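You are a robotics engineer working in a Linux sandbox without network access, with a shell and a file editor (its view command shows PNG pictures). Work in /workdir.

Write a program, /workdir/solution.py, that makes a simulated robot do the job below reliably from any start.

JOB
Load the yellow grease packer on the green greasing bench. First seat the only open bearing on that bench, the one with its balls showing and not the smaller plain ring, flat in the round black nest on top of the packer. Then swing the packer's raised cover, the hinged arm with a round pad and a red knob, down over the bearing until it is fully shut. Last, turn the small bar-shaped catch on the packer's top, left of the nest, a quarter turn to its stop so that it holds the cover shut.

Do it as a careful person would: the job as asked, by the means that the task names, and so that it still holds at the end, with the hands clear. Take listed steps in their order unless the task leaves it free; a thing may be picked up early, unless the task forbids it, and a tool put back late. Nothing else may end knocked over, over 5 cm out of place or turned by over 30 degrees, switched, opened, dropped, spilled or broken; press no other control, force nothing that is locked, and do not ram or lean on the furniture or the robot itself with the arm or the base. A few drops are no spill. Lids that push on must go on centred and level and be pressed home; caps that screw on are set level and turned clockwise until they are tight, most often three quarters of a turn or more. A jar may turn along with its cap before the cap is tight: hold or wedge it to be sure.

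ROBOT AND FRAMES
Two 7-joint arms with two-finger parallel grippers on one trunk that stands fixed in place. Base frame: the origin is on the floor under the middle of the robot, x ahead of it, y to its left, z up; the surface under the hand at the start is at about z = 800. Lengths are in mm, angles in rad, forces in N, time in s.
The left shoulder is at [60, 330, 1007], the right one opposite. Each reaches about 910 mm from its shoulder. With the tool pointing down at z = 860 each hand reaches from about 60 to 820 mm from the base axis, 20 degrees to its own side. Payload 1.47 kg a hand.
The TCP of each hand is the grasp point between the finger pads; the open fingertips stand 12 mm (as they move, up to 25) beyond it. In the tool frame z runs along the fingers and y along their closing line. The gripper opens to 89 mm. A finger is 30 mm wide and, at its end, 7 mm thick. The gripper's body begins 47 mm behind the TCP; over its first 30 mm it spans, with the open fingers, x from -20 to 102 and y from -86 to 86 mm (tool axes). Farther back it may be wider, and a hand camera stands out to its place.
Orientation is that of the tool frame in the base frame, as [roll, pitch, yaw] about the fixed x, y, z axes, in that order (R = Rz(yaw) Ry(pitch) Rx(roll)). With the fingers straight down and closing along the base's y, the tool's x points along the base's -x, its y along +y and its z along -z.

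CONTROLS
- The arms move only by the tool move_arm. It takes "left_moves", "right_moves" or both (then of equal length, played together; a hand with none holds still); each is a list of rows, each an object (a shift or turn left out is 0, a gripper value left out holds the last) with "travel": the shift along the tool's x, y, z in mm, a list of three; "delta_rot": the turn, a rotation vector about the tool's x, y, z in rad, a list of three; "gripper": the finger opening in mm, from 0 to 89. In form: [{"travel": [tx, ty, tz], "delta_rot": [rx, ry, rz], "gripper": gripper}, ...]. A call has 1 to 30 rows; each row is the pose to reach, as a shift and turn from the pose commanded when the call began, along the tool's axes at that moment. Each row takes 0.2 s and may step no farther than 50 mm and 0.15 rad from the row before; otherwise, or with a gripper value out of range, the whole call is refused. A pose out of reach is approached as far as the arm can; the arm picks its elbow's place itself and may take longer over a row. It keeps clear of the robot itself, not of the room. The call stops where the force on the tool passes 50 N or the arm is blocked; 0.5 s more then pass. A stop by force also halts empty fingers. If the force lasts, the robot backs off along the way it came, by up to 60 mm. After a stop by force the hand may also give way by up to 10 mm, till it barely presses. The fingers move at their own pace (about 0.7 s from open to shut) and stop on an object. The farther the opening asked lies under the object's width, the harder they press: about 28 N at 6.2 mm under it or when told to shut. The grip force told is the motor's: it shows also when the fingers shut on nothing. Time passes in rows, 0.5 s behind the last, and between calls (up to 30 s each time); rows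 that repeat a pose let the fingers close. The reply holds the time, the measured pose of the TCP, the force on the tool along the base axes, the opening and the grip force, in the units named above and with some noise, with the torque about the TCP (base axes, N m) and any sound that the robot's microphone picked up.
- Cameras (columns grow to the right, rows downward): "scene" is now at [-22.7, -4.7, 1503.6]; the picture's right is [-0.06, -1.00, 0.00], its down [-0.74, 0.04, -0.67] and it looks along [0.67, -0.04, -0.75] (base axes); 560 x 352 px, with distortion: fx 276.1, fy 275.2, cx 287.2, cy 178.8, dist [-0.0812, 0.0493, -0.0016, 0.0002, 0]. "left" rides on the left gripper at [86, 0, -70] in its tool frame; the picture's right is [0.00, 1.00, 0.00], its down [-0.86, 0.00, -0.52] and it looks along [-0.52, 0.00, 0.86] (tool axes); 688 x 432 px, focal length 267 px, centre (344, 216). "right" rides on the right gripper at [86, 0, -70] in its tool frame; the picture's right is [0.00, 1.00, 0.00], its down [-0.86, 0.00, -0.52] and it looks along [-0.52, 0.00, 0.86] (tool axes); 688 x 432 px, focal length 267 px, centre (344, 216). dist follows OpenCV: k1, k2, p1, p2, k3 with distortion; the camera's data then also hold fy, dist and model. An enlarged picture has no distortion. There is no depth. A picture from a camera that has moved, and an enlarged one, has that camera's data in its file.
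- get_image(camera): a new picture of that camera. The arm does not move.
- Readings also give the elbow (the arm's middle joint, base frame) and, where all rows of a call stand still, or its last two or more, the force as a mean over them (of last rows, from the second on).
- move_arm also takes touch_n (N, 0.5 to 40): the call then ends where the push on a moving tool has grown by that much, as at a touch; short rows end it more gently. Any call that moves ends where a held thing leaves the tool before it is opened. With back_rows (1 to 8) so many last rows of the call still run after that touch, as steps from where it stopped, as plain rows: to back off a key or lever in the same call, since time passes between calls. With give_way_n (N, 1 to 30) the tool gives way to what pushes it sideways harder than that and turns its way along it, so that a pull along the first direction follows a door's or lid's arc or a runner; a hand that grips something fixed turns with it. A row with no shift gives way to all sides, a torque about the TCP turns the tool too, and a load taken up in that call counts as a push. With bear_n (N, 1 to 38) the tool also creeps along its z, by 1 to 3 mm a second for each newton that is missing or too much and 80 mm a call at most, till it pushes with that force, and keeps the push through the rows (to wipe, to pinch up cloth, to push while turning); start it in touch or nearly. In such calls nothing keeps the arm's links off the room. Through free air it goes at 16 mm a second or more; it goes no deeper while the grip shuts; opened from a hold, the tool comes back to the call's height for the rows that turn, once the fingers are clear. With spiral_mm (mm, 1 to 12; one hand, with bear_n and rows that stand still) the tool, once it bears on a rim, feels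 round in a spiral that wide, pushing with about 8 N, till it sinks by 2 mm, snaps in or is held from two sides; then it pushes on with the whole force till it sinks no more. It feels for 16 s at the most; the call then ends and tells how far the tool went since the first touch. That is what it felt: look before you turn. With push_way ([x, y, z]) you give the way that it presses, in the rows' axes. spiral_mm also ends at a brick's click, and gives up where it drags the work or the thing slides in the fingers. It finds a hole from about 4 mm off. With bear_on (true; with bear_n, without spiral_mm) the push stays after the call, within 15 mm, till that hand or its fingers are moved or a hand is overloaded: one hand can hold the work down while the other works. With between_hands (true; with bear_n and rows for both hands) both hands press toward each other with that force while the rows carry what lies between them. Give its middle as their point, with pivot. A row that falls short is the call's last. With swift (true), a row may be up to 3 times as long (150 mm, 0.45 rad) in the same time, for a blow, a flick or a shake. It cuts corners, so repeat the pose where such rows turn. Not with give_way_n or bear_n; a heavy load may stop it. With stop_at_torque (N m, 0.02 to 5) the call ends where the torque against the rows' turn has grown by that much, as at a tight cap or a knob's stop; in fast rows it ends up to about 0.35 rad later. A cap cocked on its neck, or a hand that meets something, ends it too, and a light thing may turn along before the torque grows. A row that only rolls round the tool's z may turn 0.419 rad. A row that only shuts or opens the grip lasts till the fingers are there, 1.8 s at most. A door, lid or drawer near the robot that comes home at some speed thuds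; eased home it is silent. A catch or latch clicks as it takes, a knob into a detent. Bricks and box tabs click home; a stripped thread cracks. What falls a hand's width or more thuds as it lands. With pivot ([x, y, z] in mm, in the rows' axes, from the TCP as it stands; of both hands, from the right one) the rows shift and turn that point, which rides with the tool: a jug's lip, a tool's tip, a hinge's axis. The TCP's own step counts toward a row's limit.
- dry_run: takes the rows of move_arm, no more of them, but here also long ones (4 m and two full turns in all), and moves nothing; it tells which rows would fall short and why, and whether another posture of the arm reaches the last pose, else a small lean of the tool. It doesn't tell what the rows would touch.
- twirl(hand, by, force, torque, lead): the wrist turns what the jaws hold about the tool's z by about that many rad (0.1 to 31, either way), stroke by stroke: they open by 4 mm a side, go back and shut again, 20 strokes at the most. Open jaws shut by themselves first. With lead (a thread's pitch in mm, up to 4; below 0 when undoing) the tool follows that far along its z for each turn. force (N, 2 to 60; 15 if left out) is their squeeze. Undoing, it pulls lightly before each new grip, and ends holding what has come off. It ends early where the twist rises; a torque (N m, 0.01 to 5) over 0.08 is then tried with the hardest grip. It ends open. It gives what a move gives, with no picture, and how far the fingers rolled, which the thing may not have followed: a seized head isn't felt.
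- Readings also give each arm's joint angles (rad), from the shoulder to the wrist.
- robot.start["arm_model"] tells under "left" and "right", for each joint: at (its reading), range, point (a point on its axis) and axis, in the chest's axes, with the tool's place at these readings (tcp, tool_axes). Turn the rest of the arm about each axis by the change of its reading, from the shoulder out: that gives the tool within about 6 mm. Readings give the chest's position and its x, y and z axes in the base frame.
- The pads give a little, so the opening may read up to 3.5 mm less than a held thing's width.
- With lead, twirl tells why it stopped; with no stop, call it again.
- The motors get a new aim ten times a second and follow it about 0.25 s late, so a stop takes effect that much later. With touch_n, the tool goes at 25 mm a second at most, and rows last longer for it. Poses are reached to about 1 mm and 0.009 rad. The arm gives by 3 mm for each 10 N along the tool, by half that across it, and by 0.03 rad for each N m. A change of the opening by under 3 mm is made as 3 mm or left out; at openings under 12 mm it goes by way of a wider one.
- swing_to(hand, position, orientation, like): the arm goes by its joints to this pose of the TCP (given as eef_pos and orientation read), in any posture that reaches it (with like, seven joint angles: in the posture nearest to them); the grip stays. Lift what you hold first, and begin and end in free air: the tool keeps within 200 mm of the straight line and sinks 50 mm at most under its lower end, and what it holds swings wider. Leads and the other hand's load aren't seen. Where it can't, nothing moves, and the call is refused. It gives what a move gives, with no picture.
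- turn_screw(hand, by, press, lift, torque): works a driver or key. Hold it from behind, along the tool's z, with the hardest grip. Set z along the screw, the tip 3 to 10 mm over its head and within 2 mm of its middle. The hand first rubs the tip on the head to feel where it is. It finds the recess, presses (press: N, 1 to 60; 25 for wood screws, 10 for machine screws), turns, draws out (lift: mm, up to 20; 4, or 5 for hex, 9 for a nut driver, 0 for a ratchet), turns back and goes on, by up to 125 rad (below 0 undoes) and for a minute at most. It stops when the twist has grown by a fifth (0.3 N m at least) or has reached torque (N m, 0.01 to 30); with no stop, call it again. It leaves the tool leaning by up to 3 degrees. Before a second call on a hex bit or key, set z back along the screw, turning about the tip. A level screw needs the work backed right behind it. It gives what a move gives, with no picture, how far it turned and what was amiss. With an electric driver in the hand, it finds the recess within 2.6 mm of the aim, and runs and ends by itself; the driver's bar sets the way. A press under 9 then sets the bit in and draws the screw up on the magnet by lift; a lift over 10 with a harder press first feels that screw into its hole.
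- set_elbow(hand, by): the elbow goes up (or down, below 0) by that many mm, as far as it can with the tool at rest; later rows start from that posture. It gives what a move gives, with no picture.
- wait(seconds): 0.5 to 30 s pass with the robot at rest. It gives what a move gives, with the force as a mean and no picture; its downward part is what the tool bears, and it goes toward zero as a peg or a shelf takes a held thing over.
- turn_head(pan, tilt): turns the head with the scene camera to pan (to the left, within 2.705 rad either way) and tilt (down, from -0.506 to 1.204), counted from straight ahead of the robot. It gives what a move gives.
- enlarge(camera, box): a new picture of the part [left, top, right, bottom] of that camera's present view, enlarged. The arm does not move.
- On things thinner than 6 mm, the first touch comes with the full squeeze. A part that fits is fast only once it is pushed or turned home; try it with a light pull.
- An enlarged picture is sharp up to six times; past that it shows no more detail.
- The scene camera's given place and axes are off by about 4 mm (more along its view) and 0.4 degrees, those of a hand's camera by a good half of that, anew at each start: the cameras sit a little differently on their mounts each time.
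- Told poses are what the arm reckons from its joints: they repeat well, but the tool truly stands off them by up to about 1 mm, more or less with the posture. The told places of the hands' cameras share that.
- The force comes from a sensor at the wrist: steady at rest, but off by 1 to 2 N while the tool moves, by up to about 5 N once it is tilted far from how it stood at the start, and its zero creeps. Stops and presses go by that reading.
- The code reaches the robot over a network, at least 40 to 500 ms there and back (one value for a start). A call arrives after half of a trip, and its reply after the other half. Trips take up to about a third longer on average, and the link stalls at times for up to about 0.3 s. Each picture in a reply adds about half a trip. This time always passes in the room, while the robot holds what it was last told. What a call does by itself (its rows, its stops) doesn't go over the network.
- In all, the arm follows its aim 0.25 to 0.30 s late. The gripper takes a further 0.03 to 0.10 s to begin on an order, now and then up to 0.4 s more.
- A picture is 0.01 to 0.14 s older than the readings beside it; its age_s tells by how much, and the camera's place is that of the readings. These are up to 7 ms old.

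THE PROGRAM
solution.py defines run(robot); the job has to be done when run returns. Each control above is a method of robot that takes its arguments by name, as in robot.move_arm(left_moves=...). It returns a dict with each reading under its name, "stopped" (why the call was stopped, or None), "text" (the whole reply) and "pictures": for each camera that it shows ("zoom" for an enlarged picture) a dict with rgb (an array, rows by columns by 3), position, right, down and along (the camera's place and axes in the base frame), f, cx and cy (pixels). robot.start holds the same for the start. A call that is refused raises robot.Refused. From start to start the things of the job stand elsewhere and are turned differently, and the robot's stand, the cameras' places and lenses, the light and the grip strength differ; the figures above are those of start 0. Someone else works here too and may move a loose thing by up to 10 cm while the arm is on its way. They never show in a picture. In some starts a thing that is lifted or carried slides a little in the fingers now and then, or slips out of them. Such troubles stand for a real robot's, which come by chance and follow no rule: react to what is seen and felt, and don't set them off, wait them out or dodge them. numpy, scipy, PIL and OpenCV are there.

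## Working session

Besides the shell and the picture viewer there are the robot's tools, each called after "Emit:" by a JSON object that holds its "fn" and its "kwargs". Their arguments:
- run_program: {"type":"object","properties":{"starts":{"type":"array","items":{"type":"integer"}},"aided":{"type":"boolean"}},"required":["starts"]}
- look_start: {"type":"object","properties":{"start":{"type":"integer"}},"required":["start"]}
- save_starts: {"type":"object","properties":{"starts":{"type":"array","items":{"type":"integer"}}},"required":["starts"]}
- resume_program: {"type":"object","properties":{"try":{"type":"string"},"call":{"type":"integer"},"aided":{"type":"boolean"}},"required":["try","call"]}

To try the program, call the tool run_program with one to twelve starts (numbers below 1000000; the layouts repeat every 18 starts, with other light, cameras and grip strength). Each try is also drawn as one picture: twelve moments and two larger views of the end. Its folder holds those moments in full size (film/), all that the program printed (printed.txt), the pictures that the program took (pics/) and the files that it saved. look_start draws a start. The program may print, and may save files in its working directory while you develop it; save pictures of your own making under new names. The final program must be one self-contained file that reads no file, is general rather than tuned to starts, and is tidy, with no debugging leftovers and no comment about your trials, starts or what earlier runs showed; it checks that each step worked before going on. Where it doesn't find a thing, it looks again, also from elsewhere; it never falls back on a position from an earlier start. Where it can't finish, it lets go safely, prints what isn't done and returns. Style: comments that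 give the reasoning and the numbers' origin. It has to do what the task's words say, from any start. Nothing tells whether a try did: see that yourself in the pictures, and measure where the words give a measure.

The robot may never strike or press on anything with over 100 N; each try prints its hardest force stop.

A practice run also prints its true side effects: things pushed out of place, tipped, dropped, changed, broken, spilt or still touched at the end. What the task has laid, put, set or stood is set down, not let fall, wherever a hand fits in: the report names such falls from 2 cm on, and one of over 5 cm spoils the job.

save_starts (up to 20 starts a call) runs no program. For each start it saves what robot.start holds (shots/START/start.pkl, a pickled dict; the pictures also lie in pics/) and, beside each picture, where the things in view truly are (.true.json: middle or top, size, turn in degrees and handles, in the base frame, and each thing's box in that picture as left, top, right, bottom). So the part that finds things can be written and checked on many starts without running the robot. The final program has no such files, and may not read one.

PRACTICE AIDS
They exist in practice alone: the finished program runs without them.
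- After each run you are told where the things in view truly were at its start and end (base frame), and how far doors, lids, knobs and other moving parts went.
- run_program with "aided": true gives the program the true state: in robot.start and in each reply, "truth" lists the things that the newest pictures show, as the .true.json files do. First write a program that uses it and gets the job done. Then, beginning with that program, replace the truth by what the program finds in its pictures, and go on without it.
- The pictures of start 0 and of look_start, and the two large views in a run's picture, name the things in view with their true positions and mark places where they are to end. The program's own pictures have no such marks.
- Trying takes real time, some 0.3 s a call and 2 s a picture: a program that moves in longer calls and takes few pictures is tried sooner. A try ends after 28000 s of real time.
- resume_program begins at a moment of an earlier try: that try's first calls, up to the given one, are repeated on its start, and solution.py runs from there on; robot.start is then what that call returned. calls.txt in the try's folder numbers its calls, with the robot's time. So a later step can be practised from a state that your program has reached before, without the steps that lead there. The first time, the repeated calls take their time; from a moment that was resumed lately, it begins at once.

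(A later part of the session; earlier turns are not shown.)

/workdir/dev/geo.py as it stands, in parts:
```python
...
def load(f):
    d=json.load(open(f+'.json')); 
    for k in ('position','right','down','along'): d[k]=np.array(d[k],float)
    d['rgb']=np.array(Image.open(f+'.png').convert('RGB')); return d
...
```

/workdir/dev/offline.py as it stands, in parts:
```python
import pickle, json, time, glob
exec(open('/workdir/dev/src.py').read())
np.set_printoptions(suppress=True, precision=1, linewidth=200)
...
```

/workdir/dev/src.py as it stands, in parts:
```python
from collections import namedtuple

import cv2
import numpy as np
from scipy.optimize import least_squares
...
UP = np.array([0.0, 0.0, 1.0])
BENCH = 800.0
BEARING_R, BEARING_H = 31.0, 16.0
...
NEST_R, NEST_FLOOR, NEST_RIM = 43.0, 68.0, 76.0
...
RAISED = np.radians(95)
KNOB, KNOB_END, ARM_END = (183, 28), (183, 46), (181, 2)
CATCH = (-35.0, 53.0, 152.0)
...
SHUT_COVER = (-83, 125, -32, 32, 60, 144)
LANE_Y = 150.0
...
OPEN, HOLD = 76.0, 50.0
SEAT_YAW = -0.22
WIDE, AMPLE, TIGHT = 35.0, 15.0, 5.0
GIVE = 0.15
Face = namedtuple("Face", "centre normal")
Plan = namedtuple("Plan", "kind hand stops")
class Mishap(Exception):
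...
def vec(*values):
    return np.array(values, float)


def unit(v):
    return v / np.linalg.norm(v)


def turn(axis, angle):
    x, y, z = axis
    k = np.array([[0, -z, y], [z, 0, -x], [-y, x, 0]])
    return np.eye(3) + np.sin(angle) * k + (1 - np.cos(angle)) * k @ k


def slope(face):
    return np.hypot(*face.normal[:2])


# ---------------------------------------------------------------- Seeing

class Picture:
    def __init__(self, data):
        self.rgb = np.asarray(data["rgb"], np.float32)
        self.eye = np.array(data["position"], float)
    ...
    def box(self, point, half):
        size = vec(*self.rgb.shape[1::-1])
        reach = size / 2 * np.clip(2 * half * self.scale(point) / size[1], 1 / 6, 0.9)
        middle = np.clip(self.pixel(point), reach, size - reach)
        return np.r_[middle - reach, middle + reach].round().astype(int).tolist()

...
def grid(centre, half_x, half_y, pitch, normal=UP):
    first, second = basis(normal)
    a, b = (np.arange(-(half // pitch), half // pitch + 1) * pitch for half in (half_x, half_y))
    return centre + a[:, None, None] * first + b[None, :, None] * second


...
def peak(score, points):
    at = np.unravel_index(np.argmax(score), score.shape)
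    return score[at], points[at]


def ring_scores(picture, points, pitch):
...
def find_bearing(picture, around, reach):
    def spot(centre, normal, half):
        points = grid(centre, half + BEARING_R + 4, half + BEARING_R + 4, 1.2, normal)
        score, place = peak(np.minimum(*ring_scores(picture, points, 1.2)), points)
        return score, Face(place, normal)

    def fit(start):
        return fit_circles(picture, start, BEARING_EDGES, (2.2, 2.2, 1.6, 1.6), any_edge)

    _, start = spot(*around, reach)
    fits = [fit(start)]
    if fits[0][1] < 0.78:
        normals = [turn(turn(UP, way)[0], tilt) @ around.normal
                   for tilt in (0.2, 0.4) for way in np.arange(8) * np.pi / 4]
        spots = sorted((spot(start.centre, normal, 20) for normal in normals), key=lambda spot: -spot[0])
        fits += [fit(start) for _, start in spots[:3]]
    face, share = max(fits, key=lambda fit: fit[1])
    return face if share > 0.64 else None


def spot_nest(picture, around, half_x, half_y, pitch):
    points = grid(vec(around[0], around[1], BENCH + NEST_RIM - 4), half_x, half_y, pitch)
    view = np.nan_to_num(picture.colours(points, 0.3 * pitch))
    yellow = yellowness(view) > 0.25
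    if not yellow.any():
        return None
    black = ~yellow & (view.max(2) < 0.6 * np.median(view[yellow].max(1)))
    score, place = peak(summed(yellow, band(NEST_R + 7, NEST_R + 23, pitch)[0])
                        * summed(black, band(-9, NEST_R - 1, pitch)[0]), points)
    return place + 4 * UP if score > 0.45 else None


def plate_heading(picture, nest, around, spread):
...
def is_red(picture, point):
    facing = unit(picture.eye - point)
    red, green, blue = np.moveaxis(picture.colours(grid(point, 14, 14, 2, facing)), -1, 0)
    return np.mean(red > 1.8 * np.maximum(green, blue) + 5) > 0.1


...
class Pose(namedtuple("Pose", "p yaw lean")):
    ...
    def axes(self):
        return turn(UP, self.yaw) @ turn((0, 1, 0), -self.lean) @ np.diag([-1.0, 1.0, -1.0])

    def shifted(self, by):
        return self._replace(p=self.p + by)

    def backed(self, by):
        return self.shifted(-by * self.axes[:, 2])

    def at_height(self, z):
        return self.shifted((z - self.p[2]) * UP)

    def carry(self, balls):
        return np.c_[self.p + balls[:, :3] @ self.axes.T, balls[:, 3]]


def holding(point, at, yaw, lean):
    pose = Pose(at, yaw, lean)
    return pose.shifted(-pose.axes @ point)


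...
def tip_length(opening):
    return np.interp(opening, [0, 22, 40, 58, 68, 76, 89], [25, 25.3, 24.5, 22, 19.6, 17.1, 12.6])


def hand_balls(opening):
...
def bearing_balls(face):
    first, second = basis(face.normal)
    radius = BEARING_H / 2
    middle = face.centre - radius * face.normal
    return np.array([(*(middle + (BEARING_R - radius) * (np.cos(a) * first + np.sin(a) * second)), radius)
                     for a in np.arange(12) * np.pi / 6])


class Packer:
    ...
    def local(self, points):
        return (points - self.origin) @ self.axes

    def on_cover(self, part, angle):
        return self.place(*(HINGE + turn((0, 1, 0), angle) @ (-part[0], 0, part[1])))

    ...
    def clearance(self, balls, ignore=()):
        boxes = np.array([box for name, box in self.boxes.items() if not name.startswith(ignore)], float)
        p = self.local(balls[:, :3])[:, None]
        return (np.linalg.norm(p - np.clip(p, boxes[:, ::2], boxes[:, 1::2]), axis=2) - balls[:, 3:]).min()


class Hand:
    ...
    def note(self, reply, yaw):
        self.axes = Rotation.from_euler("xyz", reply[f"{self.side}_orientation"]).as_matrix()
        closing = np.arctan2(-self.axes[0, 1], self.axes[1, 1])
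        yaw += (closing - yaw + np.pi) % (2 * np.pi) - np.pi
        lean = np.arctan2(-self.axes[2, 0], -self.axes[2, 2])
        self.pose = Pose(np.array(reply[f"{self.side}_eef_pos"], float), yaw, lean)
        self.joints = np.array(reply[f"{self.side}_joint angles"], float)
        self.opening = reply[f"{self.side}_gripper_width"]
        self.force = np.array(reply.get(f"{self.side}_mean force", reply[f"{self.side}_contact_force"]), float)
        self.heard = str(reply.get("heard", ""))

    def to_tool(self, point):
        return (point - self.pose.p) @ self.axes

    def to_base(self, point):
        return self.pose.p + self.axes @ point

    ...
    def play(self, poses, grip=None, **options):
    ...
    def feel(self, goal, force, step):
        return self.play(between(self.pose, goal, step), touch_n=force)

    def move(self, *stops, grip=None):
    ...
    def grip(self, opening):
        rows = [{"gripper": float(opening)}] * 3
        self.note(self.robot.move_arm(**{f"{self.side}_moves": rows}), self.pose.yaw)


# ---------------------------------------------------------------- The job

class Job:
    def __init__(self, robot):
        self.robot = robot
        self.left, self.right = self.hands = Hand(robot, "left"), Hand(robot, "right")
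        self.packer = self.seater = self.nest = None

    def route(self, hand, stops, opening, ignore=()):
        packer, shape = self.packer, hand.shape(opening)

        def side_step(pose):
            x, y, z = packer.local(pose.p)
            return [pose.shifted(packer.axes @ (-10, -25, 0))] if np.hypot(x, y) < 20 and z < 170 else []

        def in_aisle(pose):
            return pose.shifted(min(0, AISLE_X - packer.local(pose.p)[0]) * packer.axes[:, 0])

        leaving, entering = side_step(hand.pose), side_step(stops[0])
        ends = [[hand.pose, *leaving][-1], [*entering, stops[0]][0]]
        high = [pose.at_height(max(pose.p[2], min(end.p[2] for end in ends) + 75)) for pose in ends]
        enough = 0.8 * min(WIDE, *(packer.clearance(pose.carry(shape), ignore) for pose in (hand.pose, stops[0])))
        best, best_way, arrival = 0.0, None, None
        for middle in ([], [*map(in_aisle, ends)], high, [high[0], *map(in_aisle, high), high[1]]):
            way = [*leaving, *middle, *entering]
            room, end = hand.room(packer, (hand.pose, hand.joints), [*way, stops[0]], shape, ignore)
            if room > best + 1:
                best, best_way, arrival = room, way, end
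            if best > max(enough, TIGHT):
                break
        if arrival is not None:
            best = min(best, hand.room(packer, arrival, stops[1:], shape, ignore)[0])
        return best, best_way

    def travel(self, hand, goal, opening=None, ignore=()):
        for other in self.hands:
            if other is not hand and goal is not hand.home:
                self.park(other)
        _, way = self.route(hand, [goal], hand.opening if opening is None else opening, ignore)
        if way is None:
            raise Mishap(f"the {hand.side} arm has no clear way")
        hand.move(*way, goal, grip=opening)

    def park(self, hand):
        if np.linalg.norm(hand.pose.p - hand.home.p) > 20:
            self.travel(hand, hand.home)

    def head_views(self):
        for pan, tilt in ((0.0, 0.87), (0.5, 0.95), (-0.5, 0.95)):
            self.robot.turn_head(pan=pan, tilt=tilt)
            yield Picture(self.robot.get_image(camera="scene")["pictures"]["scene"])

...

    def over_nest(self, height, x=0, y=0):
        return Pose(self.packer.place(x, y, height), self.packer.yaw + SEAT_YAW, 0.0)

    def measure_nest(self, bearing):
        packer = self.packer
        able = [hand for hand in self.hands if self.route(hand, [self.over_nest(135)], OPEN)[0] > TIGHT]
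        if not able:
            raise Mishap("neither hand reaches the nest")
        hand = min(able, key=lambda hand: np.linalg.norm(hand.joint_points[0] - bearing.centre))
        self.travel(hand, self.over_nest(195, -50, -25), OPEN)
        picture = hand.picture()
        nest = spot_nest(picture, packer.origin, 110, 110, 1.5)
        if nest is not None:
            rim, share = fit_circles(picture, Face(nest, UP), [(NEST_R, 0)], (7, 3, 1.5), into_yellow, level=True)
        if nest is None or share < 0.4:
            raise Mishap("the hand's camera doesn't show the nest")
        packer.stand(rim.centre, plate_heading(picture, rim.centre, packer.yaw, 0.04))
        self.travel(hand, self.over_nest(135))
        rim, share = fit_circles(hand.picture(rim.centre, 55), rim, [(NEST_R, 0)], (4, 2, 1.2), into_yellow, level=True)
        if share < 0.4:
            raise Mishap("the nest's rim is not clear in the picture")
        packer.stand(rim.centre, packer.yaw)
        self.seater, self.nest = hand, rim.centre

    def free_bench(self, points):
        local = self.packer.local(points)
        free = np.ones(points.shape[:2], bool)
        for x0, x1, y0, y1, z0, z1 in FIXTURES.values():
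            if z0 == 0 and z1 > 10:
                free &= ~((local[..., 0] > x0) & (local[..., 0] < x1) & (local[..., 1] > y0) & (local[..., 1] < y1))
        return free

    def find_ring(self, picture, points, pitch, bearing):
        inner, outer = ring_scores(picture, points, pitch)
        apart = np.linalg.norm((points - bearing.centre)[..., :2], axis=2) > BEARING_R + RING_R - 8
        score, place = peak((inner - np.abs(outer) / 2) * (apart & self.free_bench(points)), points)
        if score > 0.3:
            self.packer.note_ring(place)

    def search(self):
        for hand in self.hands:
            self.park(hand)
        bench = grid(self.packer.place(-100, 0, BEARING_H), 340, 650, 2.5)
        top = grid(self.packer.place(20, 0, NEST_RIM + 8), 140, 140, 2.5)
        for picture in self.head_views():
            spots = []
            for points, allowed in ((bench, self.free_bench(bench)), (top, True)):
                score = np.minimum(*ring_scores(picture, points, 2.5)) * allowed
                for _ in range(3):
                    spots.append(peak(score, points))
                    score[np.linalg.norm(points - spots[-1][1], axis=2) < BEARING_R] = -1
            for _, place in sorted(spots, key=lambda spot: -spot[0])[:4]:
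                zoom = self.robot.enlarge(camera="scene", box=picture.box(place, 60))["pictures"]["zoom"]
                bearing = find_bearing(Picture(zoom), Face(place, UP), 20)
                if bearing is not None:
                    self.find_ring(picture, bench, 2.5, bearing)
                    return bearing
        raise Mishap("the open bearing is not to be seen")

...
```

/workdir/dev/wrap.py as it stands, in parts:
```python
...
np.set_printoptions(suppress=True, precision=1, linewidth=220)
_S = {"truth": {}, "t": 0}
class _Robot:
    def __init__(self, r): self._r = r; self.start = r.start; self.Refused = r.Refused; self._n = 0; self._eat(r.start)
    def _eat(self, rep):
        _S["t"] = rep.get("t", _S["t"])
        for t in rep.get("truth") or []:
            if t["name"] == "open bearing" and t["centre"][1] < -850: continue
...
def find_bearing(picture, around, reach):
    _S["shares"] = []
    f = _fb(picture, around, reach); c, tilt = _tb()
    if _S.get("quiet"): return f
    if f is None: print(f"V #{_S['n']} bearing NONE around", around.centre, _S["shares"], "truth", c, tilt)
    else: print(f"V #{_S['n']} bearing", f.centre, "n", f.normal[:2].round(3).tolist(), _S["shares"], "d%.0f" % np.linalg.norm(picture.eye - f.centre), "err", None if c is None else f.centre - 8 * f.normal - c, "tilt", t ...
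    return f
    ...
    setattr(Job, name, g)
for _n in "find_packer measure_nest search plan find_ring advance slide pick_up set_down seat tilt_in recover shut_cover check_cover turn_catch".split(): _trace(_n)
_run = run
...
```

```bash
cd /workdir && cp dev/src.py dev/src_v1.py && python3 - <<'E'
s=open('dev/src.py').read()
def rep(a,b,n=1):
    global s
    assert s.count(a)==n,(a,s.count(a))
    s=s.replace(a,b)
def between(a,b,new):
    global s
    i=s.index(a); j=s.index(b,i) if b else len(s)
    s=s[:i]+new+s[j:]
rep("from collections import namedtuple\n","from collections import namedtuple\nfrom contextlib import suppress\nfrom itertools import product\n")
rep("(183, 46), (181, 2)","(183, 46), (178, 2)")
between("    _, start = spot(*around, reach)","def spot_nest",'''    _, start = spot(*around, reach)
    face, share = fit(start)
    if share < 0.78:
        sight = unit(start.centre - picture.eye)
        normals = [UP] + [turn(turn(UP, way)[0], tilt) @ UP for tilt in (0.2, 0.4) for way in np.arange(8) * np.pi / 4]
        spots = [spot(start.centre + depth * sight, normal, 15) for depth in (-7, 0, 7) for normal in normals]
        for _, start in sorted(spots, key=lambda spot: -spot[0])[:8]:
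            face, share = max((face, share), fit(start), key=lambda fit: fit[1])
            if share >= 0.78:
                break
    return face if share > 0.64 else None


''')
rep('''        enough = 0.8 * min(WIDE, *(packer.clearance(pose.carry(shape), ignore) for pose in (hand.pose, stops[0])))
''','''        wanted = WIDE if hand.load is None else AMPLE
        enough = 0.8 * min(wanted, *(packer.clearance(pose.carry(shape), ignore) for pose in (hand.pose, stops[0])))
''')
rep('''    def travel(self, hand, goal, opening=None, ignore=()):
''','''    def can(self, hand, stops, opening, ignore=()):
        return self.route(hand, stops, opening, ignore)[0] > TIGHT

    def travel(self, hand, goal, opening=None, ignore=()):
''')
between("    def head_views(self):","    def over_nest",'''    def head_view(self, pan):
        self.robot.turn_head(pan=pan, tilt=0.87 + 0.16 * abs(pan))
        return Picture(self.robot.get_image(camera="scene")["pictures"]["scene"])

    def find_packer(self):
        for hand in self.hands:
            hand.move(hand.home)
        for pan in (0.0, 0.5, -0.5):
            picture = self.head_view(pan)
            nest = spot_nest(picture, (600, 0), 400, 550, 3.0)
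            if nest is not None:
                heading = plate_heading(picture, nest, 0.0, 0.7)
                self.packer = Packer(nest, plate_heading(picture, nest, heading, 0.05))
                return
        raise Mishap("the packer is not to be seen")

''')
rep("if self.route(hand, [self.over_nest(135)], OPEN)[0] > TIGHT]","if self.can(hand, [self.over_nest(135)], OPEN)]")
between("    def search(self):",None,'''    def views(self):
        for pan, place in ((0.0, (-50, -25)), (0.5, (-220, 200)), (-0.5, (-220, -200))):
            for hand in self.hands:
                self.park(hand)
            yield "scene", self.head_view(pan)
            pose = self.over_nest(195, *place)
            for hand in self.by_preference():
                if self.can(hand, [pose], OPEN):
                    self.travel(hand, pose, OPEN)
                    yield hand.side, hand.picture()
                    break

    def by_preference(self):
        return sorted(self.hands, key=lambda hand: hand is not self.seater)

    def search(self):
        bench = grid(self.packer.place(-100, 0, BEARING_H), 340, 650, 2.5)
        top = grid(self.packer.place(20, 0, NEST_RIM + 8), 140, 140, 2.5)
        for camera, picture in self.views():
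            spots = []
            for points, allowed in ((bench, self.free_bench(bench)), (top, True)):
                score = np.minimum(*ring_scores(picture, points, 2.5)) * allowed
                for _ in range(3):
                    spots.append(peak(score, points))
                    score[np.linalg.norm(points - spots[-1][1], axis=2) < BEARING_R] = -1
            for _, place in sorted(spots, key=lambda spot: -spot[0])[:4]:
                zoom = self.robot.enlarge(camera=camera, box=picture.box(place, 60))["pictures"]["zoom"]
                bearing = find_bearing(Picture(zoom), Face(place, UP), 20)
                if bearing is not None:
                    if camera == "scene":
                        self.find_ring(picture, bench, 2.5, bearing)
                    return settled(bearing, 22)
        raise Mishap("the open bearing is not to be seen")

    def grasps(self, bearing):
        for hand, lean, angle in product(self.hands, (0.0, 0.2, 0.4, 0.6), np.arange(-0.9, 2.41, 0.15)):
            yaw = hand.sign * angle
            kind = "seat" if hand is self.seater and lean == 0 else "relay"
            pose = holding((15 * lean, 0, 21.5), bearing.centre - 8.5 * UP, self.packer.yaw + yaw, lean)
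            cost = 25 * (kind == "relay") + 5 * (hand is not self.seater) + 10 * lean + 3 * abs(yaw - SEAT_YAW)
            cost += 100 * abs(bearing.normal @ pose.axes[:, 1])
            yield cost, Plan(kind, hand, [pose.backed(90), pose.backed(30), pose])

    def slides(self, bearing):
        x, _, z = self.packer.local(bearing.centre)
        for end in (-150, -130, -110, -90, -70):
            path = [bearing.centre, self.packer.place(max(x - 15, end), LANE_Y, z), self.packer.place(end, LANE_Y, z)]
            swept = [bearing_balls(Face(p, UP)) for p in np.linspace(*path[1:], 12)]
            if end > x - 30 or self.packer.clearance(np.vstack(swept)) < TIGHT:
                continue
            for hand, lean, yaw in product(self.hands, (0.4, 0.5), np.arange(-0.3, 1.0, 0.1)):
                poses = [holding((10, 0, 25), p - 4.5 * UP, self.packer.yaw + yaw, lean) for p in path]
                yield 60 + end / 10, Plan("slide", hand, [poses[0].backed(90), poses[0].backed(30), *poses])

    def plan(self, bearing):
        ignore = ("plate",) if bearing.centre[2] < BENCH + 40 else ("plate", "body", "nest")
        ranked = []
        for cost, plan in (*self.grasps(bearing), *self.slides(bearing)):
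            shape = hand_balls(0 if plan.kind == "slide" else OPEN)
            room = self.packer.clearance(np.vstack([pose.carry(shape) for pose in plan.stops]), ignore)
            if room > TIGHT:
                ranked.append((cost - 2 * min(room, AMPLE), plan))
        for _, plan in sorted(ranked, key=lambda option: option[0]):
            if self.can(plan.hand, plan.stops, 0 if plan.kind == "slide" else OPEN, ignore):
                return plan, ignore
        raise Mishap("no hand can get at the bearing")

    def advance(self, bearing):
        plan, ignore = self.plan(bearing)
        hand, (far, near, *work) = plan.hand, plan.stops
        self.travel(hand, far, 0 if plan.kind == "slide" else OPEN, ignore)
        picture = hand.picture()
        seen = find_bearing(picture, bearing, 130)
        if seen is None:
            raise Mishap("the bearing is no longer where it was")
        if seen.centre[2] < BENCH + 40:
            self.find_ring(picture, grid(vec(*seen.centre[:2], BENCH + BEARING_H), 150, 150, 1.5), 1.5, seen)
        seen = settled(seen, 9)
        shift = seen.centre - bearing.centre
        shape = hand.shape(hand.opening)
        if np.linalg.norm(shift) > 15 or self.packer.clearance(work[0].shifted(shift).carry(shape), ignore) < TIGHT:
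            return seen
        hand.move(near.shifted(shift))
        close = find_bearing(hand.picture(seen.centre, 55), seen, 20) or seen
        if self.is_seated(close):
            return close
        bias = (self.nest[2] - BENCH - NEST_RIM) * UP * (hand is self.seater)
        close = settled(close._replace(centre=close.centre - bias), 7)
        goal = work[0].shifted(close.centre - bearing.centre)
        moved = np.linalg.norm((close.centre - seen.centre)[:2]) > 6
        if moved or (hand.feel(goal, 5, 5) and hand.pose.p[2] > goal.p[2] + 3):
            hand.move(far)
            return close
        if plan.kind == "slide":
            return self.slide(hand, close, [pose.at_height(hand.pose.p[2]) for pose in work[1:]])
        self.pick_up(hand, close)
        return self.seat(hand) if plan.kind == "seat" else self.set_down(hand)

    def slide(self, hand, bearing, stops):
        start = hand.pose.p
        for stop in stops:
            if hand.feel(stop, 10, 5):
                break
        way = hand.pose.p - start
        hand.move(hand.pose.shifted(25 * UP), hand.pose.shifted(25 * UP).backed(60))
        return Face(bearing.centre + way * (1 - 9 / max(np.linalg.norm(way), 9)), UP)

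    def pick_up(self, hand, bearing):
        hand.grip(HOLD)
        if not 2 * BEARING_R - 7 < hand.opening < 2 * BEARING_R + 4:
            raise Mishap("the fingers missed the bearing")
        hand.load = Face(hand.to_tool(bearing.centre) * (1, 0, 1), bearing.normal @ hand.axes)
        hand.move(hand.pose.backed(32))

    def set_down(self, hand):
        hand.look_at_load()
        foot, level = hand.underside()
        spots = [self.packer.place(x, y, 0) for x, y in product((-230, -310), (0, 90, -90, 180))]
        turns = (self.packer.yaw + SEAT_YAW, level), (hand.pose.yaw, level), (hand.pose.yaw, hand.pose.lean)
        for spot, (yaw, lean) in product(spots, turns):
            down = holding(foot, spot, yaw, lean)
            free = self.packer.clearance(np.array([(*spot, BEARING_R + 40)])) > 0
            if free and self.can(hand, [down.shifted(28 * UP), down], OPEN):
                self.travel(hand, down.shifted(28 * UP))
                break
        hand.feel(hand.pose.shifted((BENCH - 10 - hand.to_base(foot)[2]) * UP), 3, 3)
        bearing = Face(hand.to_base(hand.load.centre), UP)
        hand.let_go()
        hand.move(hand.pose.backed(90))
        return settled(bearing, 15)

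    def is_seated(self, face, proud=2.5):
        offset = face.centre - self.nest - (NEST_FLOOR + BEARING_H - NEST_RIM) * UP
        return np.hypot(*offset[:2]) < 4 and offset[2] < proud and slope(face) < 0.06

    def seat(self, hand):
        packer, yaw = self.packer, self.packer.yaw + SEAT_YAW
        aside = turn(UP, yaw)[:, 1]
        foot, _ = hand.underside()
        if hand.to_base(foot)[2] < BENCH + 50:
            self.travel(hand, holding(foot, packer.place(-120, -35, 30), yaw, 0.0))
            hand.move(holding(foot, packer.place(-120, -35, NEST_RIM + 18), yaw, 0.0))
        self.travel(hand, holding(foot, self.nest + 18 * UP, yaw, 0.0))
        for offset in (0.0, 1.1, -1.1, 2.2, -2.2):
            seen = hand.look_at_load()
            foot, level = hand.underside()
            if not seen or abs(level) > 0.13 or abs(foot[0]) > 10 or foot[2] < tip_length(hand.opening) + 3:
                break
            self.tilt_in(hand, self.nest + offset * aside, yaw)
            seen = hand.look_at_load()
            if seen and self.is_seated(seen, proud=5):
                hand.let_go()
                hand.move(self.over_nest(135))
                seen = find_bearing(hand.picture(self.nest, 60), seen, 25)
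                if seen is None:
                    raise Mishap("the bearing is not to be seen in the nest")
                return seen
            hand.move(hand.pose.shifted(20 * UP))
        return self.set_down(hand)

    def tilt_in(self, hand, target, yaw):
        ahead = turn(UP, yaw)[:, 0]
        foot, level = hand.underside()
        tipped = level + 0.16
        for _ in range(2):
            hand.move(holding(foot, target + 3 * ahead + 8 * UP, yaw, tipped))
        hand.feel(holding(foot, target + 3 * ahead + 1.8 * UP, yaw, tipped), 2.5, 1.5)
        hand.feel(hand.pose.shifted(-6 * ahead), 3, 0.5)
        edge = foot + BEARING_R * unit(np.cross(hand.load.normal, (0, 1, 0))) + 2 * hand.load.normal
        at = hand.to_base(edge) - 0.6 * ahead
        hand.play([holding(edge, at, yaw, lean) for lean in np.linspace(tipped, level, 9)[1:]], touch_n=8)
        hand.feel(hand.pose.shifted(-9 * UP), 7, 1.5)

    def load_bearing(self):
        bearing = self.search()
        if self.seater is None:
            self.measure_nest(bearing)
        for _ in range(8):
            bearing = self.advance(bearing)
            if self.is_seated(bearing):
                return
        raise Mishap("the bearing would not go into the nest")

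    def swing_cover(self):
        packer, ignore = self.packer, ("cover", "nest", "body")
        angles = np.r_[np.linspace(RAISED, 0.3, 20), np.linspace(0.285, -0.08, 24)]
        for top, hand in product((0.6, 0.7, 0.8, 0.9), self.by_preference()):
            arc = [holding((0, 0, 19), packer.on_cover(ARM_END, angle), packer.yaw, 0.2 + (top - 0.2) * angle / RAISED)
                   for angle in angles]
            if self.can(hand, [arc[0].backed(70), *arc], 32, ignore):
                break
        else:
            raise Mishap("neither hand reaches the cover")
        self.travel(hand, arc[0].backed(70), 45)
        if hand.feel(arc[0], 5, 5):
            raise Mishap("the fingers ran into the cover")
        hand.grip(45)
        free = hand.force
        hand.grip(19)
        if not 20 < hand.opening < 28:
            raise Mishap("the fingers missed the cover")
        aside = packer.axes[:, 1]
        shift = (hand.pose.p - arc[0].p + GIVE * (hand.force - free)) @ aside * aside
        arc = [pose.shifted(shift) for pose in arc]
        packer.boxes["cover, shut"] = SHUT_COVER
        if not hand.play(arc[:20]):
            hand.play([pose.shifted(hand.pose.p - arc[19].p) for pose in arc[20:]], touch_n=7)
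        hand.grip(32)
        hand.move(hand.pose.backed(110))

    def check_cover(self):
        packer = self.packer
        knob = Pose(packer.on_cover(KNOB_END, 0) + tip_length(0) * UP, packer.yaw, 0.0)
        hands = sorted(self.hands, key=lambda hand: np.linalg.norm(hand.pose.p - knob.p))
        self.travel(hands[0], knob.backed(35), 0)
        seen = is_red(hands[0].picture(), packer.on_cover(KNOB, 0))
        touched = seen and hands[0].feel(knob.backed(-6), 5, 3)
        proud = hands[0].pose.p[2] - knob.p[2]
        hands[0].move(knob.backed(45))
        if not touched or proud > 3:
            raise Mishap("the cover is not fully shut")
        packer.boxes.pop("cover")

    def shut_cover(self):
        try:
            self.swing_cover()
        except Mishap:
            self.recover()
        self.check_cover()

    def turn_catch(self):
        for hand, yaw in ((self.left, 0.0), (self.right, -np.pi), (self.right, 0.0), (self.left, np.pi)):
            zero = self.packer.yaw + yaw
            start = Pose(self.packer.place(*CATCH), zero + self.catch_turned, 0.0)
            if self.can(hand, [start.backed(45), start, start._replace(yaw=zero + 1.75)], 30, ("catch", "cover")):
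                break
        else:
            raise Mishap("neither hand reaches the catch")
        self.travel(hand, start.backed(45), 30)
        if hand.feel(start, 5, 5):
            raise Mishap("the fingers landed on the catch")
        hand.grip(30)
        free = hand.force
        hand.grip(3)
        if not 6 < hand.opening < 12:
            raise Mishap("the fingers missed the catch")
        stopped = False
        for angle, step in ((0.4, 0.08), (0.8, 0.08), (1.2, 0.08), (1.48, 0.07), (1.75, 0.018)):
            axis = hand.pose.p + GIVE * (hand.force - free) * (1, 1, 0)
            poses = [Pose(axis, yaw, 0.0) for yaw in np.arange(zero + angle, hand.pose.yaw, -step)[::-1]]
            stopped = hand.play(poses, stop_at_torque=0.2 if step < 0.05 else 0.5)
            self.catch_turned = min(hand.pose.yaw - zero, np.pi / 2)
            if stopped:
                break
        if not stopped or abs(hand.pose.yaw - zero - np.pi / 2) > 0.08 or hand.opening > 12:
            raise Mishap("the catch did not come to its stop")
        hand.grip(26)
        hand.move(hand.pose.backed(60))

    def recover(self):
        for hand in self.hands:
            with suppress(Mishap):
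                if hand.load is not None:
                    hand.move(hand.pose.backed(15))
                    self.set_down(hand)
            with suppress(Mishap):
                if hand.load is None and not hand.is_home():
                    if hand.opening > 4:
                        hand.grip(min(hand.opening + 18, OPEN))
                    hand.move(hand.pose.backed(60))

    def attempt(self, step, tries):
        for left in reversed(range(tries)):
            try:
                return step()
            except Mishap:
                self.recover()
                if not left:
                    raise


def run(robot):
    job = Job(robot)
    steps = [("finding the packer", job.find_packer, 2), ("seating the bearing", job.load_bearing, 6),
             ("shutting the cover", job.shut_cover, 3), ("turning the catch", job.turn_catch, 3)]
    try:
        while steps:
            job.attempt(*steps[0][1:])
            steps.pop(0)
    except (Mishap, robot.Refused) as why:
        print(f"Not done: {', '.join(step[0] for step in steps)} ({why}).")
    for hand in job.hands:
        with suppress(Mishap, robot.Refused):
            job.park(hand)
''')
rep("        if np.linalg.norm(hand.pose.p - hand.home.p) > 20:\n            self.travel","        if self.packer is not None and not hand.is_home():\n            self.travel")
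rep("        self.packer = self.seater = self.nest = None\n","        self.packer = self.seater = self.nest = None\n        self.catch_turned = 0.0\n")
rep('''        self.note(self.robot.move_arm(**{f"{self.side}_moves": rows}), self.pose.yaw)
''','''        self.note(self.robot.move_arm(**{f"{self.side}_moves": rows}), self.pose.yaw)

    def is_home(self):
        return np.linalg.norm(self.pose.p - self.home.p) < 20

    def look_at_load(self):
        expected = Face(self.to_base(self.load.centre), self.axes @ self.load.normal)
        face = find_bearing(self.picture(expected.centre, 48), expected, 15)
        if face is not None:
            self.load = Face(self.to_tool(face.centre), face.normal @ self.axes)
        return face

    def underside(self):
        centre, normal = self.load
        return centre - BEARING_H * normal, np.arctan2(-normal[0], -normal[2])

    def let_go(self):
        self.load = None
        self.grip(OPEN)
''')
rep('''        self.heard = str(reply.get("heard", ""))
''','')
rep('''    return np.hypot(*face.normal[:2])
''','''    return np.hypot(*face.normal[:2])


def settled(face, doubt):
    if face.centre[2] < BENCH + BEARING_H + doubt and slope(face) < 0.12:
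        return Face(vec(*face.centre[:2], BENCH + BEARING_H), UP)
    return face
''')
open('dev/src.py','w').write(s)
w=open('dev/wrap.py').read()
w=w.replace('recover shut_cover check_cover','recover swing_cover check_cover')
w=w.replace('''_S = {"truth": {}, "t": 0}''','''_S = {"truth": {}, "t": 0}
import builtins as _b
_LOG = open("log.txt", "w")
def print(*a, **k):
    _b.print(*a, file=_LOG, flush=True)
    if isinstance(a[0], str) and a[0].startswith(("!", "Not done", "END", "X")): _b.print(*a)''')
open('dev/wrap.py','w').write(w)
E
cat dev/src.py dev/wrap.py > solution.py; python3 -m pyflakes dev/src.py 2>/dev/null; python3 -c "import ast;ast.parse(open('/workdir/solution.py').read())"
```

```text
(no output)
```

Emit:
{"fn": "run_program", "kwargs": {"starts": [15,1], "aided": true}}

```text
start 15: the program ran to its end; ended at 130 s after 74 calls; force stops 0; side effects: none; picture: runs/018_start15/film.png
truly, at the start (base frame, mm): open bearing middle [525.0, 50.0, 808.0], turned 164.0 degrees; grease packer nest top [665.0, 25.0, 868.0], turned -90.0 degrees; grease packer clamp middle [791.0, 25.0, 1009.0], turned to 95.0 degrees (shut 0.0, open 95.0); grease packer catch middle [621.0, 78.0, 922.0], turned to 90.0 degrees (shut 0.0, open 90.0); shrink freezer power switch middle [560.0, 290.0, 1000.0], turned to 90.0 degrees (shut 0.0, open 90.0); grease pump lever middle [690.0, -150.0, 1024.0], turned to -0.0 degrees (shut 0.0, open 50.0); grease rag middle [410.0, -248.0, 801.0], its own corners [[320.0, -182.0, 801.0], [321.0, -183.0, 803.0], [516.0, -222.0, 802.0], [516.0, -219.0, 801.0]], 53% lying open; inner ring middle [420.0, 45.0, 808.0], turned 78.0 degrees; inner ring middle [525.0, 50.0, 808.0], turned to 0.0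 degrees (shut 0.0, open 360.0); steel ball middle [720.0, -350.0, 1028.0], turned 90.0 degrees
truly, at the end (base frame, mm): open bearing middle [664.0, 25.0, 876.0], turned 161.0 degrees; grease packer nest top [665.0, 25.0, 868.0], turned -90.0 degrees; grease packer clamp middle [667.0, 25.0, 902.0], turned to 0.2 degrees (shut 0.0, open 95.0); grease packer catch middle [630.0, 69.0, 922.0], turned to -0.0 degrees (shut 0.0, open 90.0); shrink freezer power switch middle [560.0, 290.0, 1000.0], turned to 90.0 degrees (shut 0.0, open 90.0); shrink freezer door middle [577.0, 510.0, 990.0], turned to 0.0 degrees (shut 0.0, open 115.0); grease rag middle [410.0, -248.0, 801.0], its own corners [[320.0, -182.0, 801.0], [321.0, -183.0, 803.0], [516.0, -222.0, 802.0], [516.0, -219.0, 801.0]], 53% lying open
truly, parts that move: grease packer clamp turns from 0 (shut) to 95 (open) degrees: 95 at the start, 0.2 to 95 on the way, 0.2 at the end; grease packer catch turns from 0 (shut) to 90 (open) degrees: 90 at the start, -0 to 90 on the way, -0 at the end; shrink freezer power switch turns from 0 (shut) to 90 (open) degrees: 90 at the start, 90 to 90 on the way, 90 at the end; grease pump lever turns from 0 (shut) to 50 (open) degrees: -0 at the start, -0 to -0 on the way, -0 at the end; inner ring turns from 0 (shut) to 360 (open) degrees: 0 at the start, 0 to 0 on the way, 0 at the end; shrink freezer door turns from 0 (shut) to 115 (open) degrees: 0 at the start, 0 to 0 on the way, 0 at the end; ball dispenser plunger slides from 0 (shut) to 23 (open) mm: -0 at the start, -0 to -0 on the way, -0 at the end; inner ring turns from 0 (shut) to 360 (open) degrees: -0 at the start, -0 to -0 on the way, -0 at the end
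! check_cover: the cover is not fully shut
! swing_cover: the fingers missed the cover
! turn_catch: the catch did not come to its stop
END t 130.2

start 1: the program ran to its end; ended at 128 s after 68 calls; force stops 0; side effects: none; picture: runs/018_start1/film.png
truly, at the start (base frame, mm): open bearing middle [282.0, -45.0, 808.0], turned -159.0 degrees; grease packer nest top [615.0, -25.0, 868.0], turned -90.0 degrees; grease packer clamp middle [741.0, -25.0, 1009.0], turned to 95.0 degrees (shut 0.0, open 95.0); grease packer catch middle [571.0, 28.0, 922.0], turned to 90.0 degrees (shut 0.0, open 90.0); shrink freezer power switch middle [510.0, 240.0, 1000.0], turned to 90.0 degrees (shut 0.0, open 90.0); inner ring middle [370.0, 197.0, 808.0], turned 78.0 degrees; grease pump lever middle [640.0, -200.0, 1024.0], turned to -0.0 degrees (shut 0.0, open 50.0); shrink freezer door middle [527.0, 460.0, 990.0], turned to 0.0 degrees (shut 0.0, open 115.0); inner ring middle [282.0, -45.0, 808.0], turned to -0.0 degrees (shut 0.0, open 360.0)
truly, at the end (base frame, mm): open bearing middle [615.0, -25.0, 876.0], turned -157.0 degrees; grease packer nest top [615.0, -25.0, 868.0], turned -90.0 degrees; grease packer clamp middle [617.0, -25.0, 902.0], turned to 0.2 degrees (shut 0.0, open 95.0); grease packer catch middle [571.0, 28.0, 922.0], turned to 90.0 degrees (shut 0.0, open 90.0); shrink freezer door middle [527.0, 460.0, 990.0], turned to 0.0 degrees (shut 0.0, open 115.0); shrink freezer power switch middle [510.0, 240.0, 1000.0], turned to 90.0 degrees (shut 0.0, open 90.0); grease rag middle [360.0, -298.0, 801.0], its own corners [[270.0, -232.0, 801.0], [271.0, -233.0, 803.0], [466.0, -272.0, 802.0], [466.0, -269.0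, 801.0]], 53% lying open; steel ball middle [670.0, -400.0, 1028.0], turned 90.0 degrees; steel ball middle [670.0, -400.0, 1014.0], turned 90.0 degrees; steel ball middle [670.0, -400.0, 1000.0], turned 90.0 degrees; inner ring middle [370.0, 197.0, 808.0], turned 78.0 degrees; steel ball middle [670.0, -400.0, 986.0], turned 90.0 degrees; ball dispenser plunger middle [629.0, -400.0, 918.0], slid to -0.0 (shut 0.0, open 23.0)
truly, parts that move: grease packer clamp turns from 0 (shut) to 95 (open) degrees: 95 at the start, 0.2 to 95 on the way, 0.2 at the end; grease packer catch turns from 0 (shut) to 90 (open) degrees: 90 at the start, 90 to 90 on the way, 90 at the end; shrink freezer power switch turns from 0 (shut) to 90 (open) degrees: 90 at the start, 90 to 90 on the way, 90 at the end; grease pump lever turns from 0 (shut) to 50 (open) degrees: -0 at the start, -0 to -0 on the way, -0 at the end; shrink freezer door turns from 0 (shut) to 115 (open) degrees: 0 at the start, 0 to 0 on the way, 0 at the end; inner ring turns from 0 (shut) to 360 (open) degrees: -0 at the start, -0 to -0 on the way, -0 at the end; ball dispenser plunger slides from 0 (shut) to 23 (open) mm: -0 at the start, -0 to -0 on the way, -0 at the end; inner ring turns from 0 (shut) to 360 (open) degrees: 0 at the start, 0 to 0 on the way, 0 at the end
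! check_cover: the cover is not fully shut
! swing_cover: the fingers missed the cover
! check_cover: the cover is not fully shut
! swing_cover: the fingers missed the cover
! check_cover: the cover is not fully shut
Not done: shutting the cover, turning the catch (the cover is not fully shut).
END t 127.5
```

```bash
cd /workdir && ls runs/018_start15; for r in 018_start15 018_start1; do echo == $r; sed -n '/> swing_cover/,$p' runs/$r/log.txt | cut -c1-230 | head -52; done
```

```text
calls.txt
film
film.png
log.txt
pics
printed.txt
solution.py
== 018_start15
> swing_cover #32 t45
   #33 t48.0 l n9 [ 738.5   22.2 1143.3] [0.7, -3.14] F [0.8 0.2 0. ] w 45.6 j3,7 -0.684 -2.721   
   #34 t51.7 l n15 [ 784.4   25.1 1090.4] [0.7, -3.14] F [1.1 0.7 0. ] w 45.6 j3,7 -0.614 -2.742 {'touch_n': 5}  
   #35 t52.9 l n3 [ 784.3   24.7 1090.4] [0.7, -3.14] F [1.1 0.7 0.2] w 45.6 j3,7 -0.614 -2.742   
   #36 t54.6 l n3 [ 784.3   25.  1090.4] [0.7, -3.14] F [0.6 1.1 0.3] w 23.9 j3,7 -0.614 -2.742   
   #37 t59.2 l n20 [604.7  24.9 969.3] [0.29, 3.14] F [ 3.2 -0.4  0. ] w 23.9 j3,7 -0.641 -2.676   
   #38 t63.8 l n24 [598.4  25.2 926.6] [0.21, -3.14] F [ 3.9 -0.4  0.2] w 23.9 j3,7 -0.611 -2.738 {'touch_n': 7} stopped in row 20 (left hand): the force on the tool changed by as much as was asked; the commanded pose now lies on 
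   #39 t65.3 l n3 [596.4  25.1 926.5] [0.2, 3.14] F [0.5 0.  0.1] w 32.1 j3,7 -0.609 -2.74   
   #40 t66.9 l n4 [ 574.8   24.2 1034.8] [0.2, 3.14] F [0.5 0.4 0.2] w 32.1 j3,7 -0.614 -2.662   
> check_cover #40 t67
   #41 t68.0 l n2 [ 596.    23.3 1003.5] [-0.0, -3.14] F [ 0.  -0.2  0.4] w 0.0 j3,7 -0.586 -2.784   
   #43 t71.6 l n14 [595.8  23.7 965.2] [-0.0, 3.14] F [-0.6  0.4  4.1] w 0.0 j3,7 -0.565 -2.8 {'touch_n': 5}  
   #44 t72.7 l n2 [ 595.7   23.6 1010.6] [0.0, -3.14] F [ 0.3  0.  -0.1] w 0.0 j3,7 -0.555 -2.768   
! check_cover: the cover is not fully shut
> recover #44 t73
   #45 t73.9 l n2 [ 595.4   23.9 1071.1] [-0.0, -3.13] F [ 0.3 -0.2  0.4] w 0.0 j3,7 -0.581 -2.766   
> swing_cover #45 t74
   #46 t76.0 l n6 [ 738.3   23.2 1143.9] [0.7, 3.14] F [0.9 0.3 0.1] w 45.2 j3,7 -0.737 -2.74   
   #47 t79.7 l n15 [ 785.    23.7 1090.3] [0.7, -3.14] F [1.  0.5 0.3] w 45.2 j3,7 -0.653 -2.758 {'touch_n': 5}  
   #48 t81.0 l n3 [ 784.9   23.8 1090.4] [0.7, -3.14] F [0.9 0.7 0.4] w 45.2 j3,7 -0.653 -2.758   
   #49 t82.4 l n3 [ 785.    23.8 1089.5] [0.71, -3.14] F [1.1 0.4 0.4] w 19.2 j3,7 -0.658 -2.756   
! swing_cover: the fingers missed the cover
> recover #49 t82
   #50 t84.2 l n3 [ 785.    23.8 1089.5] [0.71, -3.14] F [1.1 0.4 0.2] w 37.2 j3,7 -0.658 -2.756   
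   #51 t85.4 l n2 [ 745.8   23.5 1136.2] [0.7, 3.14] F [1.1 0.3 0.7] w 37.2 j3,7 -0.695 -2.733   
> check_cover #51 t85
   #52 t87.2 l n6 [ 595.4   23.3 1003.6] [0.0, 3.14] F [0.  0.3 0.4] w 0.0 j3,7 -0.546 -2.775   
   #54 t91.3 l n14 [596.3  23.1 965.2] [-0.01, -3.14] F [0.2 0.  1.1] w 0.0 j3,7 -0.569 -2.798 {'touch_n': 5} stopped in row 14 (left hand): the force on the tool changed by as much as was asked; the commanded pose now lies on the
   #55 t92.4 l n2 [ 595.4   22.9 1013.8] [0.0, -3.14] F [ 0.1 -0.2 -0.1] w 0.0 j3,7 -0.56 -2.773   
> turn_catch #55 t92
   #56 t93.5 l n2 [630.3  75.9 997.5] [-0.0, -3.14] F [ 0.1 -0.5  0.6] w 30.0 j3,7 -0.546 -2.882   
   #57 t96.1 l n10 [630.4  78.1 951.1] [-0.0, -3.14] F [-0.1 -0.2  0. ] w 30.0 j3,7 -0.572 -2.908 {'touch_n': 5}  
   #58 t97.4 l n3 [630.6  78.3 951.5] [-0.0, -3.14] F [-0.1 -0.1  0.2] w 30.0 j3,7 -0.572 -2.908   
   #59 t99.0 l n3 [630.7  78.  951.6] [0.0, -3.14] F [0.2 0.2 0.5] w 8.8 j3,7 -0.574 -2.904   
   #60 t100.7 l n5 [630.7  78.3 951.6] [0.0, -2.74] F [ 0.  -0.2  0.5] w 9.2 j3,7 -0.621 -2.52 {'stop_at_torque': 0.5}  
   #61 t102.4 l n5 [630.3  78.6 951.6] [0.0, -2.34] F [-0.3  2.3  0.3] w 8.8 j3,7 -0.707 -2.154 {'stop_at_torque': 0.5}  
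   #62 t104.2 l n6 [629.9  78.8 951.6] [0.0, -1.94] F [-0.1  1.2  0.3] w 9.2 j3,7 -0.756 -1.772 {'stop_at_torque': 0.5}  
   #63 t105.7 l n4 [629.9  78.9 951.6] [-0.0, -1.66] F [-2.8  1.   1. ] w 8.8 j3,7 -0.817 -1.517 {'stop_at_torque': 0.5}  
   #64 t109.5 l n16 [629.8  78.  951.9] [-0.0, -1.42] F [ 1.4 -1.5  0.2] w 13.6 j3,7 -0.848 -1.285 {'stop_at_torque': 0.2}  {'heard': 'click'}
! turn_catch: the catch did not come to its stop
> recover #64 t110
   #65 t111.4 l n3 [629.9  78.3 951.7] [-0.0, -1.39] F [0.3 0.1 0.4] w 31.2 j3,7 -0.852 -1.255   
   #66 t112.5 l n2 [ 629.9   79.  1011. ] [0.0, -1.39] F [ 0.  -0.3 -0.2] w 31.2 j3,7 -0.883 -1.234   
> turn_catch #66 t112
   #67 t113.6 l n2 [631.1  76.3 997.7] [0.0, -1.57] F [ 0.3 -0.3  0.4] w 31.2 j3,7 -0.841 -1.401   
   #68 t116.2 l n10 [630.2  76.5 951.5] [0.0, -1.57] F [ 0.3 -0.2  0. ] w 31.2 j3,7 -0.819 -1.419 {'touch_n': 5}  
   #69 t117.5 l n3 [630.1  76.5 951.7] [0.0, -1.57] F [ 0.4 -0.3  0. ] w 31.2 j3,7 -0.82 -1.419   
   #70 t119.1 l n3 [630.   76.4 952. ] [0.0, -1.57] F [ 0.  -0.1  0.3] w 8.8 j3,7 -0.815 -1.421   
   #71 t122.5 l n11 [630.   75.8 951.9] [0.0, -1.51] F [0.3 0.3 0.4] w 10.8 j3,7 -0.855 -1.372 {'stop_at_torque': 0.2} stopped in row 8 (left hand): the torque grew by the amount asked; the commanded pose is now the measured one 
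   #72 t124.0 l n3 [630.   75.8 951.9] [0.0, -1.49] F [0.  0.  0.3] w 25.6 j3,7 -0.857 -1.356   
   #73 t125.0 l n2 [ 630.1   76.3 1011.6] [0.0, -1.49] F [ 0.4 -0.2 -0.2] w 25.6 j3,7 -0.843 -1.319   
   #74 t130.2 l n22 [ 270.5  419.7 1180.2] [0.0, -2.24] F [ 0.  -0.2  0.1] w 25.6 j3,7 -0.475 -1.503   
== 018_start1
> swing_cover #32 t50
   #33 t53.6 r n9 [ 692.1  -23.7 1148.3] [0.6, -3.13] F [-0.1  0.3  0.3] w 44.8 j3,7 -0.159 -2.557   
   #34 t57.4 r n15 [ 732.6  -25.1 1090.8] [0.6, 3.14] F [-0.4  0.5  0.4] w 44.8 j3,7 -0.206 -2.574 {'touch_n': 5}  
   #35 t58.9 r n3 [ 732.5  -25.2 1091. ] [0.6, 3.14] F [-0.6  0.5  0.5] w 44.8 j3,7 -0.206 -2.574   
   #36 t60.5 r n3 [ 732.5  -25.2 1091. ] [0.6, 3.14] F [0.  0.7 0.5] w 24.0 j3,7 -0.206 -2.576   
   #37 t65.4 r n20 [548.8 -25.3 968.2] [0.27, 3.14] F [-2.6  0.1  0.3] w 24.0 j3,7 -0.112 -2.438   
   #38 t70.2 r n24 [543.7 -25.1 923.7] [0.21, 3.14] F [0.5 0.7 0.3] w 24.0 j3,7 -0.155 -2.477 {'touch_n': 7} stopped in row 20 (right hand): the force on the tool changed by as much as was asked; the commanded pose now lies on the
   #39 t71.9 r n3 [543.8 -25.1 923.7] [0.2, -3.14] F [-0.3 -0.1  0.1] w 31.6 j3,7 -0.154 -2.485   
   #40 t73.5 r n4 [ 521.8  -25.  1031. ] [0.2, -3.14] F [-0.2  0.1  0.1] w 31.6 j3,7 -0.126 -2.473   
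> check_cover #40 t74
   #41 t75.0 r n2 [ 542.2  -25.5 1004.2] [0.0, -3.14] F [ 0.4 -0.1 -0.1] w 0.0 j3,7 -0.127 -2.609   
   #43 t79.1 r n14 [543.  -26.2 964.2] [0.0, -3.14] F [-0.7 -0.7  2.1] w 0.0 j3,7 -0.117 -2.611 {'touch_n': 5}  
   #44 t80.3 r n2 [ 542.6  -25.6 1013.5] [-0.0, -3.14] F [ 0.1 -0.1 -0.1] w 0.0 j3,7 -0.108 -2.604   
! check_cover: the cover is not fully shut
> recover #44 t80
   #45 t81.6 r n2 [ 542.7  -25.3 1072.4] [-0.0, -3.14] F [ 0.2  0.1 -0.3] w 0.0 j3,7 -0.098 -2.601   
> swing_cover #45 t82
   #46 t83.7 r n6 [ 693.1  -25.  1148.5] [0.6, -3.13] F [-0.3  0.6  0.3] w 44.8 j3,7 -0.211 -2.573   
   #47 t87.4 r n14 [ 732.4  -24.8 1091.7] [0.6, 3.14] F [-0.2  0.5  0.5] w 44.8 j3,7 -0.197 -2.573 {'touch_n': 5}  
   #48 t88.9 r n3 [ 732.1  -24.9 1091.4] [0.6, 3.14] F [-0.2  0.5  0.3] w 44.8 j3,7 -0.197 -2.573   
   #49 t90.6 r n3 [ 732.1  -24.9 1091.4] [0.6, 3.14] F [-0.2  0.5  0.4] w 18.8 j3,7 -0.197 -2.573   
! swing_cover: the fingers missed the cover
> recover #49 t91
   #50 t92.2 r n3 [ 732.1  -24.9 1091.5] [0.6, 3.14] F [-0.1  0.5  0.3] w 36.8 j3,7 -0.197 -2.573   
   #51 t93.8 r n2 [ 698.   -24.7 1140.7] [0.6, -3.14] F [-0.4  0.6  0.6] w 36.8 j3,7 -0.194 -2.555   
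> check_cover #51 t94
   #52 t95.8 r n6 [ 542.2  -25.7 1004.8] [0.0, 3.14] F [ 0.  -0.7  0.4] w 0.0 j3,7 -0.124 -2.606   
   #54 t100.0 r n14 [542.8 -25.4 964.3] [0.0, 3.14] F [ 0.3 -0.1  2.1] w 0.0 j3,7 -0.113 -2.604 {'touch_n': 5}  
   #55 t101.2 r n2 [ 541.7  -25.4 1012. ] [-0.0, -3.13] F [ 0.1 -0.5 -0.1] w 0.0 j3,7 -0.101 -2.609   
! check_cover: the cover is not fully shut
> recover #55 t101
   #56 t102.5 r n2 [ 542.8  -26.1 1072.1] [-0.0, -3.13] F [ 0.4  0.  -0.3] w 0.0 j3,7 -0.093 -2.608   
> swing_cover #56 t102
   #57 t104.7 r n6 [ 692.6  -25.  1149.2] [0.6, 3.14] F [-0.4  0.5  0.5] w 45.2 j3,7 -0.208 -2.566   
   #58 t108.6 r n15 [ 733.2  -25.2 1091.2] [0.6, -3.13] F [-0.2  0.7  0.6] w 45.2 j3,7 -0.194 -2.578 {'touch_n': 5}  
   #59 t110.0 r n3 [ 733.   -24.9 1091.2] [0.6, -3.14] F [-0.4  0.6  0.2] w 45.2 j3,7 -0.194 -2.576   
   #60 t111.7 r n3 [ 733.   -24.9 1091.1] [0.6, -3.14] F [-0.5  0.4  0.4] w 19.2 j3,7 -0.194 -2.576   
! swing_cover: the fingers missed the cover
> recover #60 t112
   #61 t113.4 r n3 [ 733.   -24.9 1091.1] [0.6, -3.14] F [-0.5  0.7  0.3] w 37.2 j3,7 -0.194 -2.576   
   #62 t114.8 r n2 [ 698.2  -25.3 1140.4] [0.6, -3.14] F [-0.6  0.4  0.5] w 37.2 j3,7 -0.185 -2.562   
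> check_cover #62 t115
   #63 t116.9 r n6 [ 542.   -25.6 1004. ] [0.0, -3.14] F [ 0.  -0.3  0.3] w 0.0 j3,7 -0.122 -2.608   
   #65 t121.1 r n14 [543.7 -25.6 964.1] [0.0, -3.14] F [0.4 0.1 2. ] w 0.0 j3,7 -0.112 -2.609 {'touch_n': 5}  
   #66 t122.3 r n2 [ 541.7  -25.8 1012.3] [0.0, -3.14] F [ 0.2 -0.2 -0.5] w 0.0 j3,7 -0.103 -2.602   
! check_cover: the cover is not fully shut
> recover #66 t122
   #67 t123.6 r n2 [ 541.8  -25.6 1072.2] [0.0, -3.14] F [ 0.4  0.  -0.3] w 0.0 j3,7 -0.093 -2.601   
Not done: shutting the cover, turning the catch (the cover is not fully shut).
   #68 t127.5 r n15 [ 268.2 -419.2 1181.3] [-0.0, 2.24] F [-0.1 -0.1 -0.2] w 0.0 j3,7 -0.328 -2.229   
END t 127.5
```

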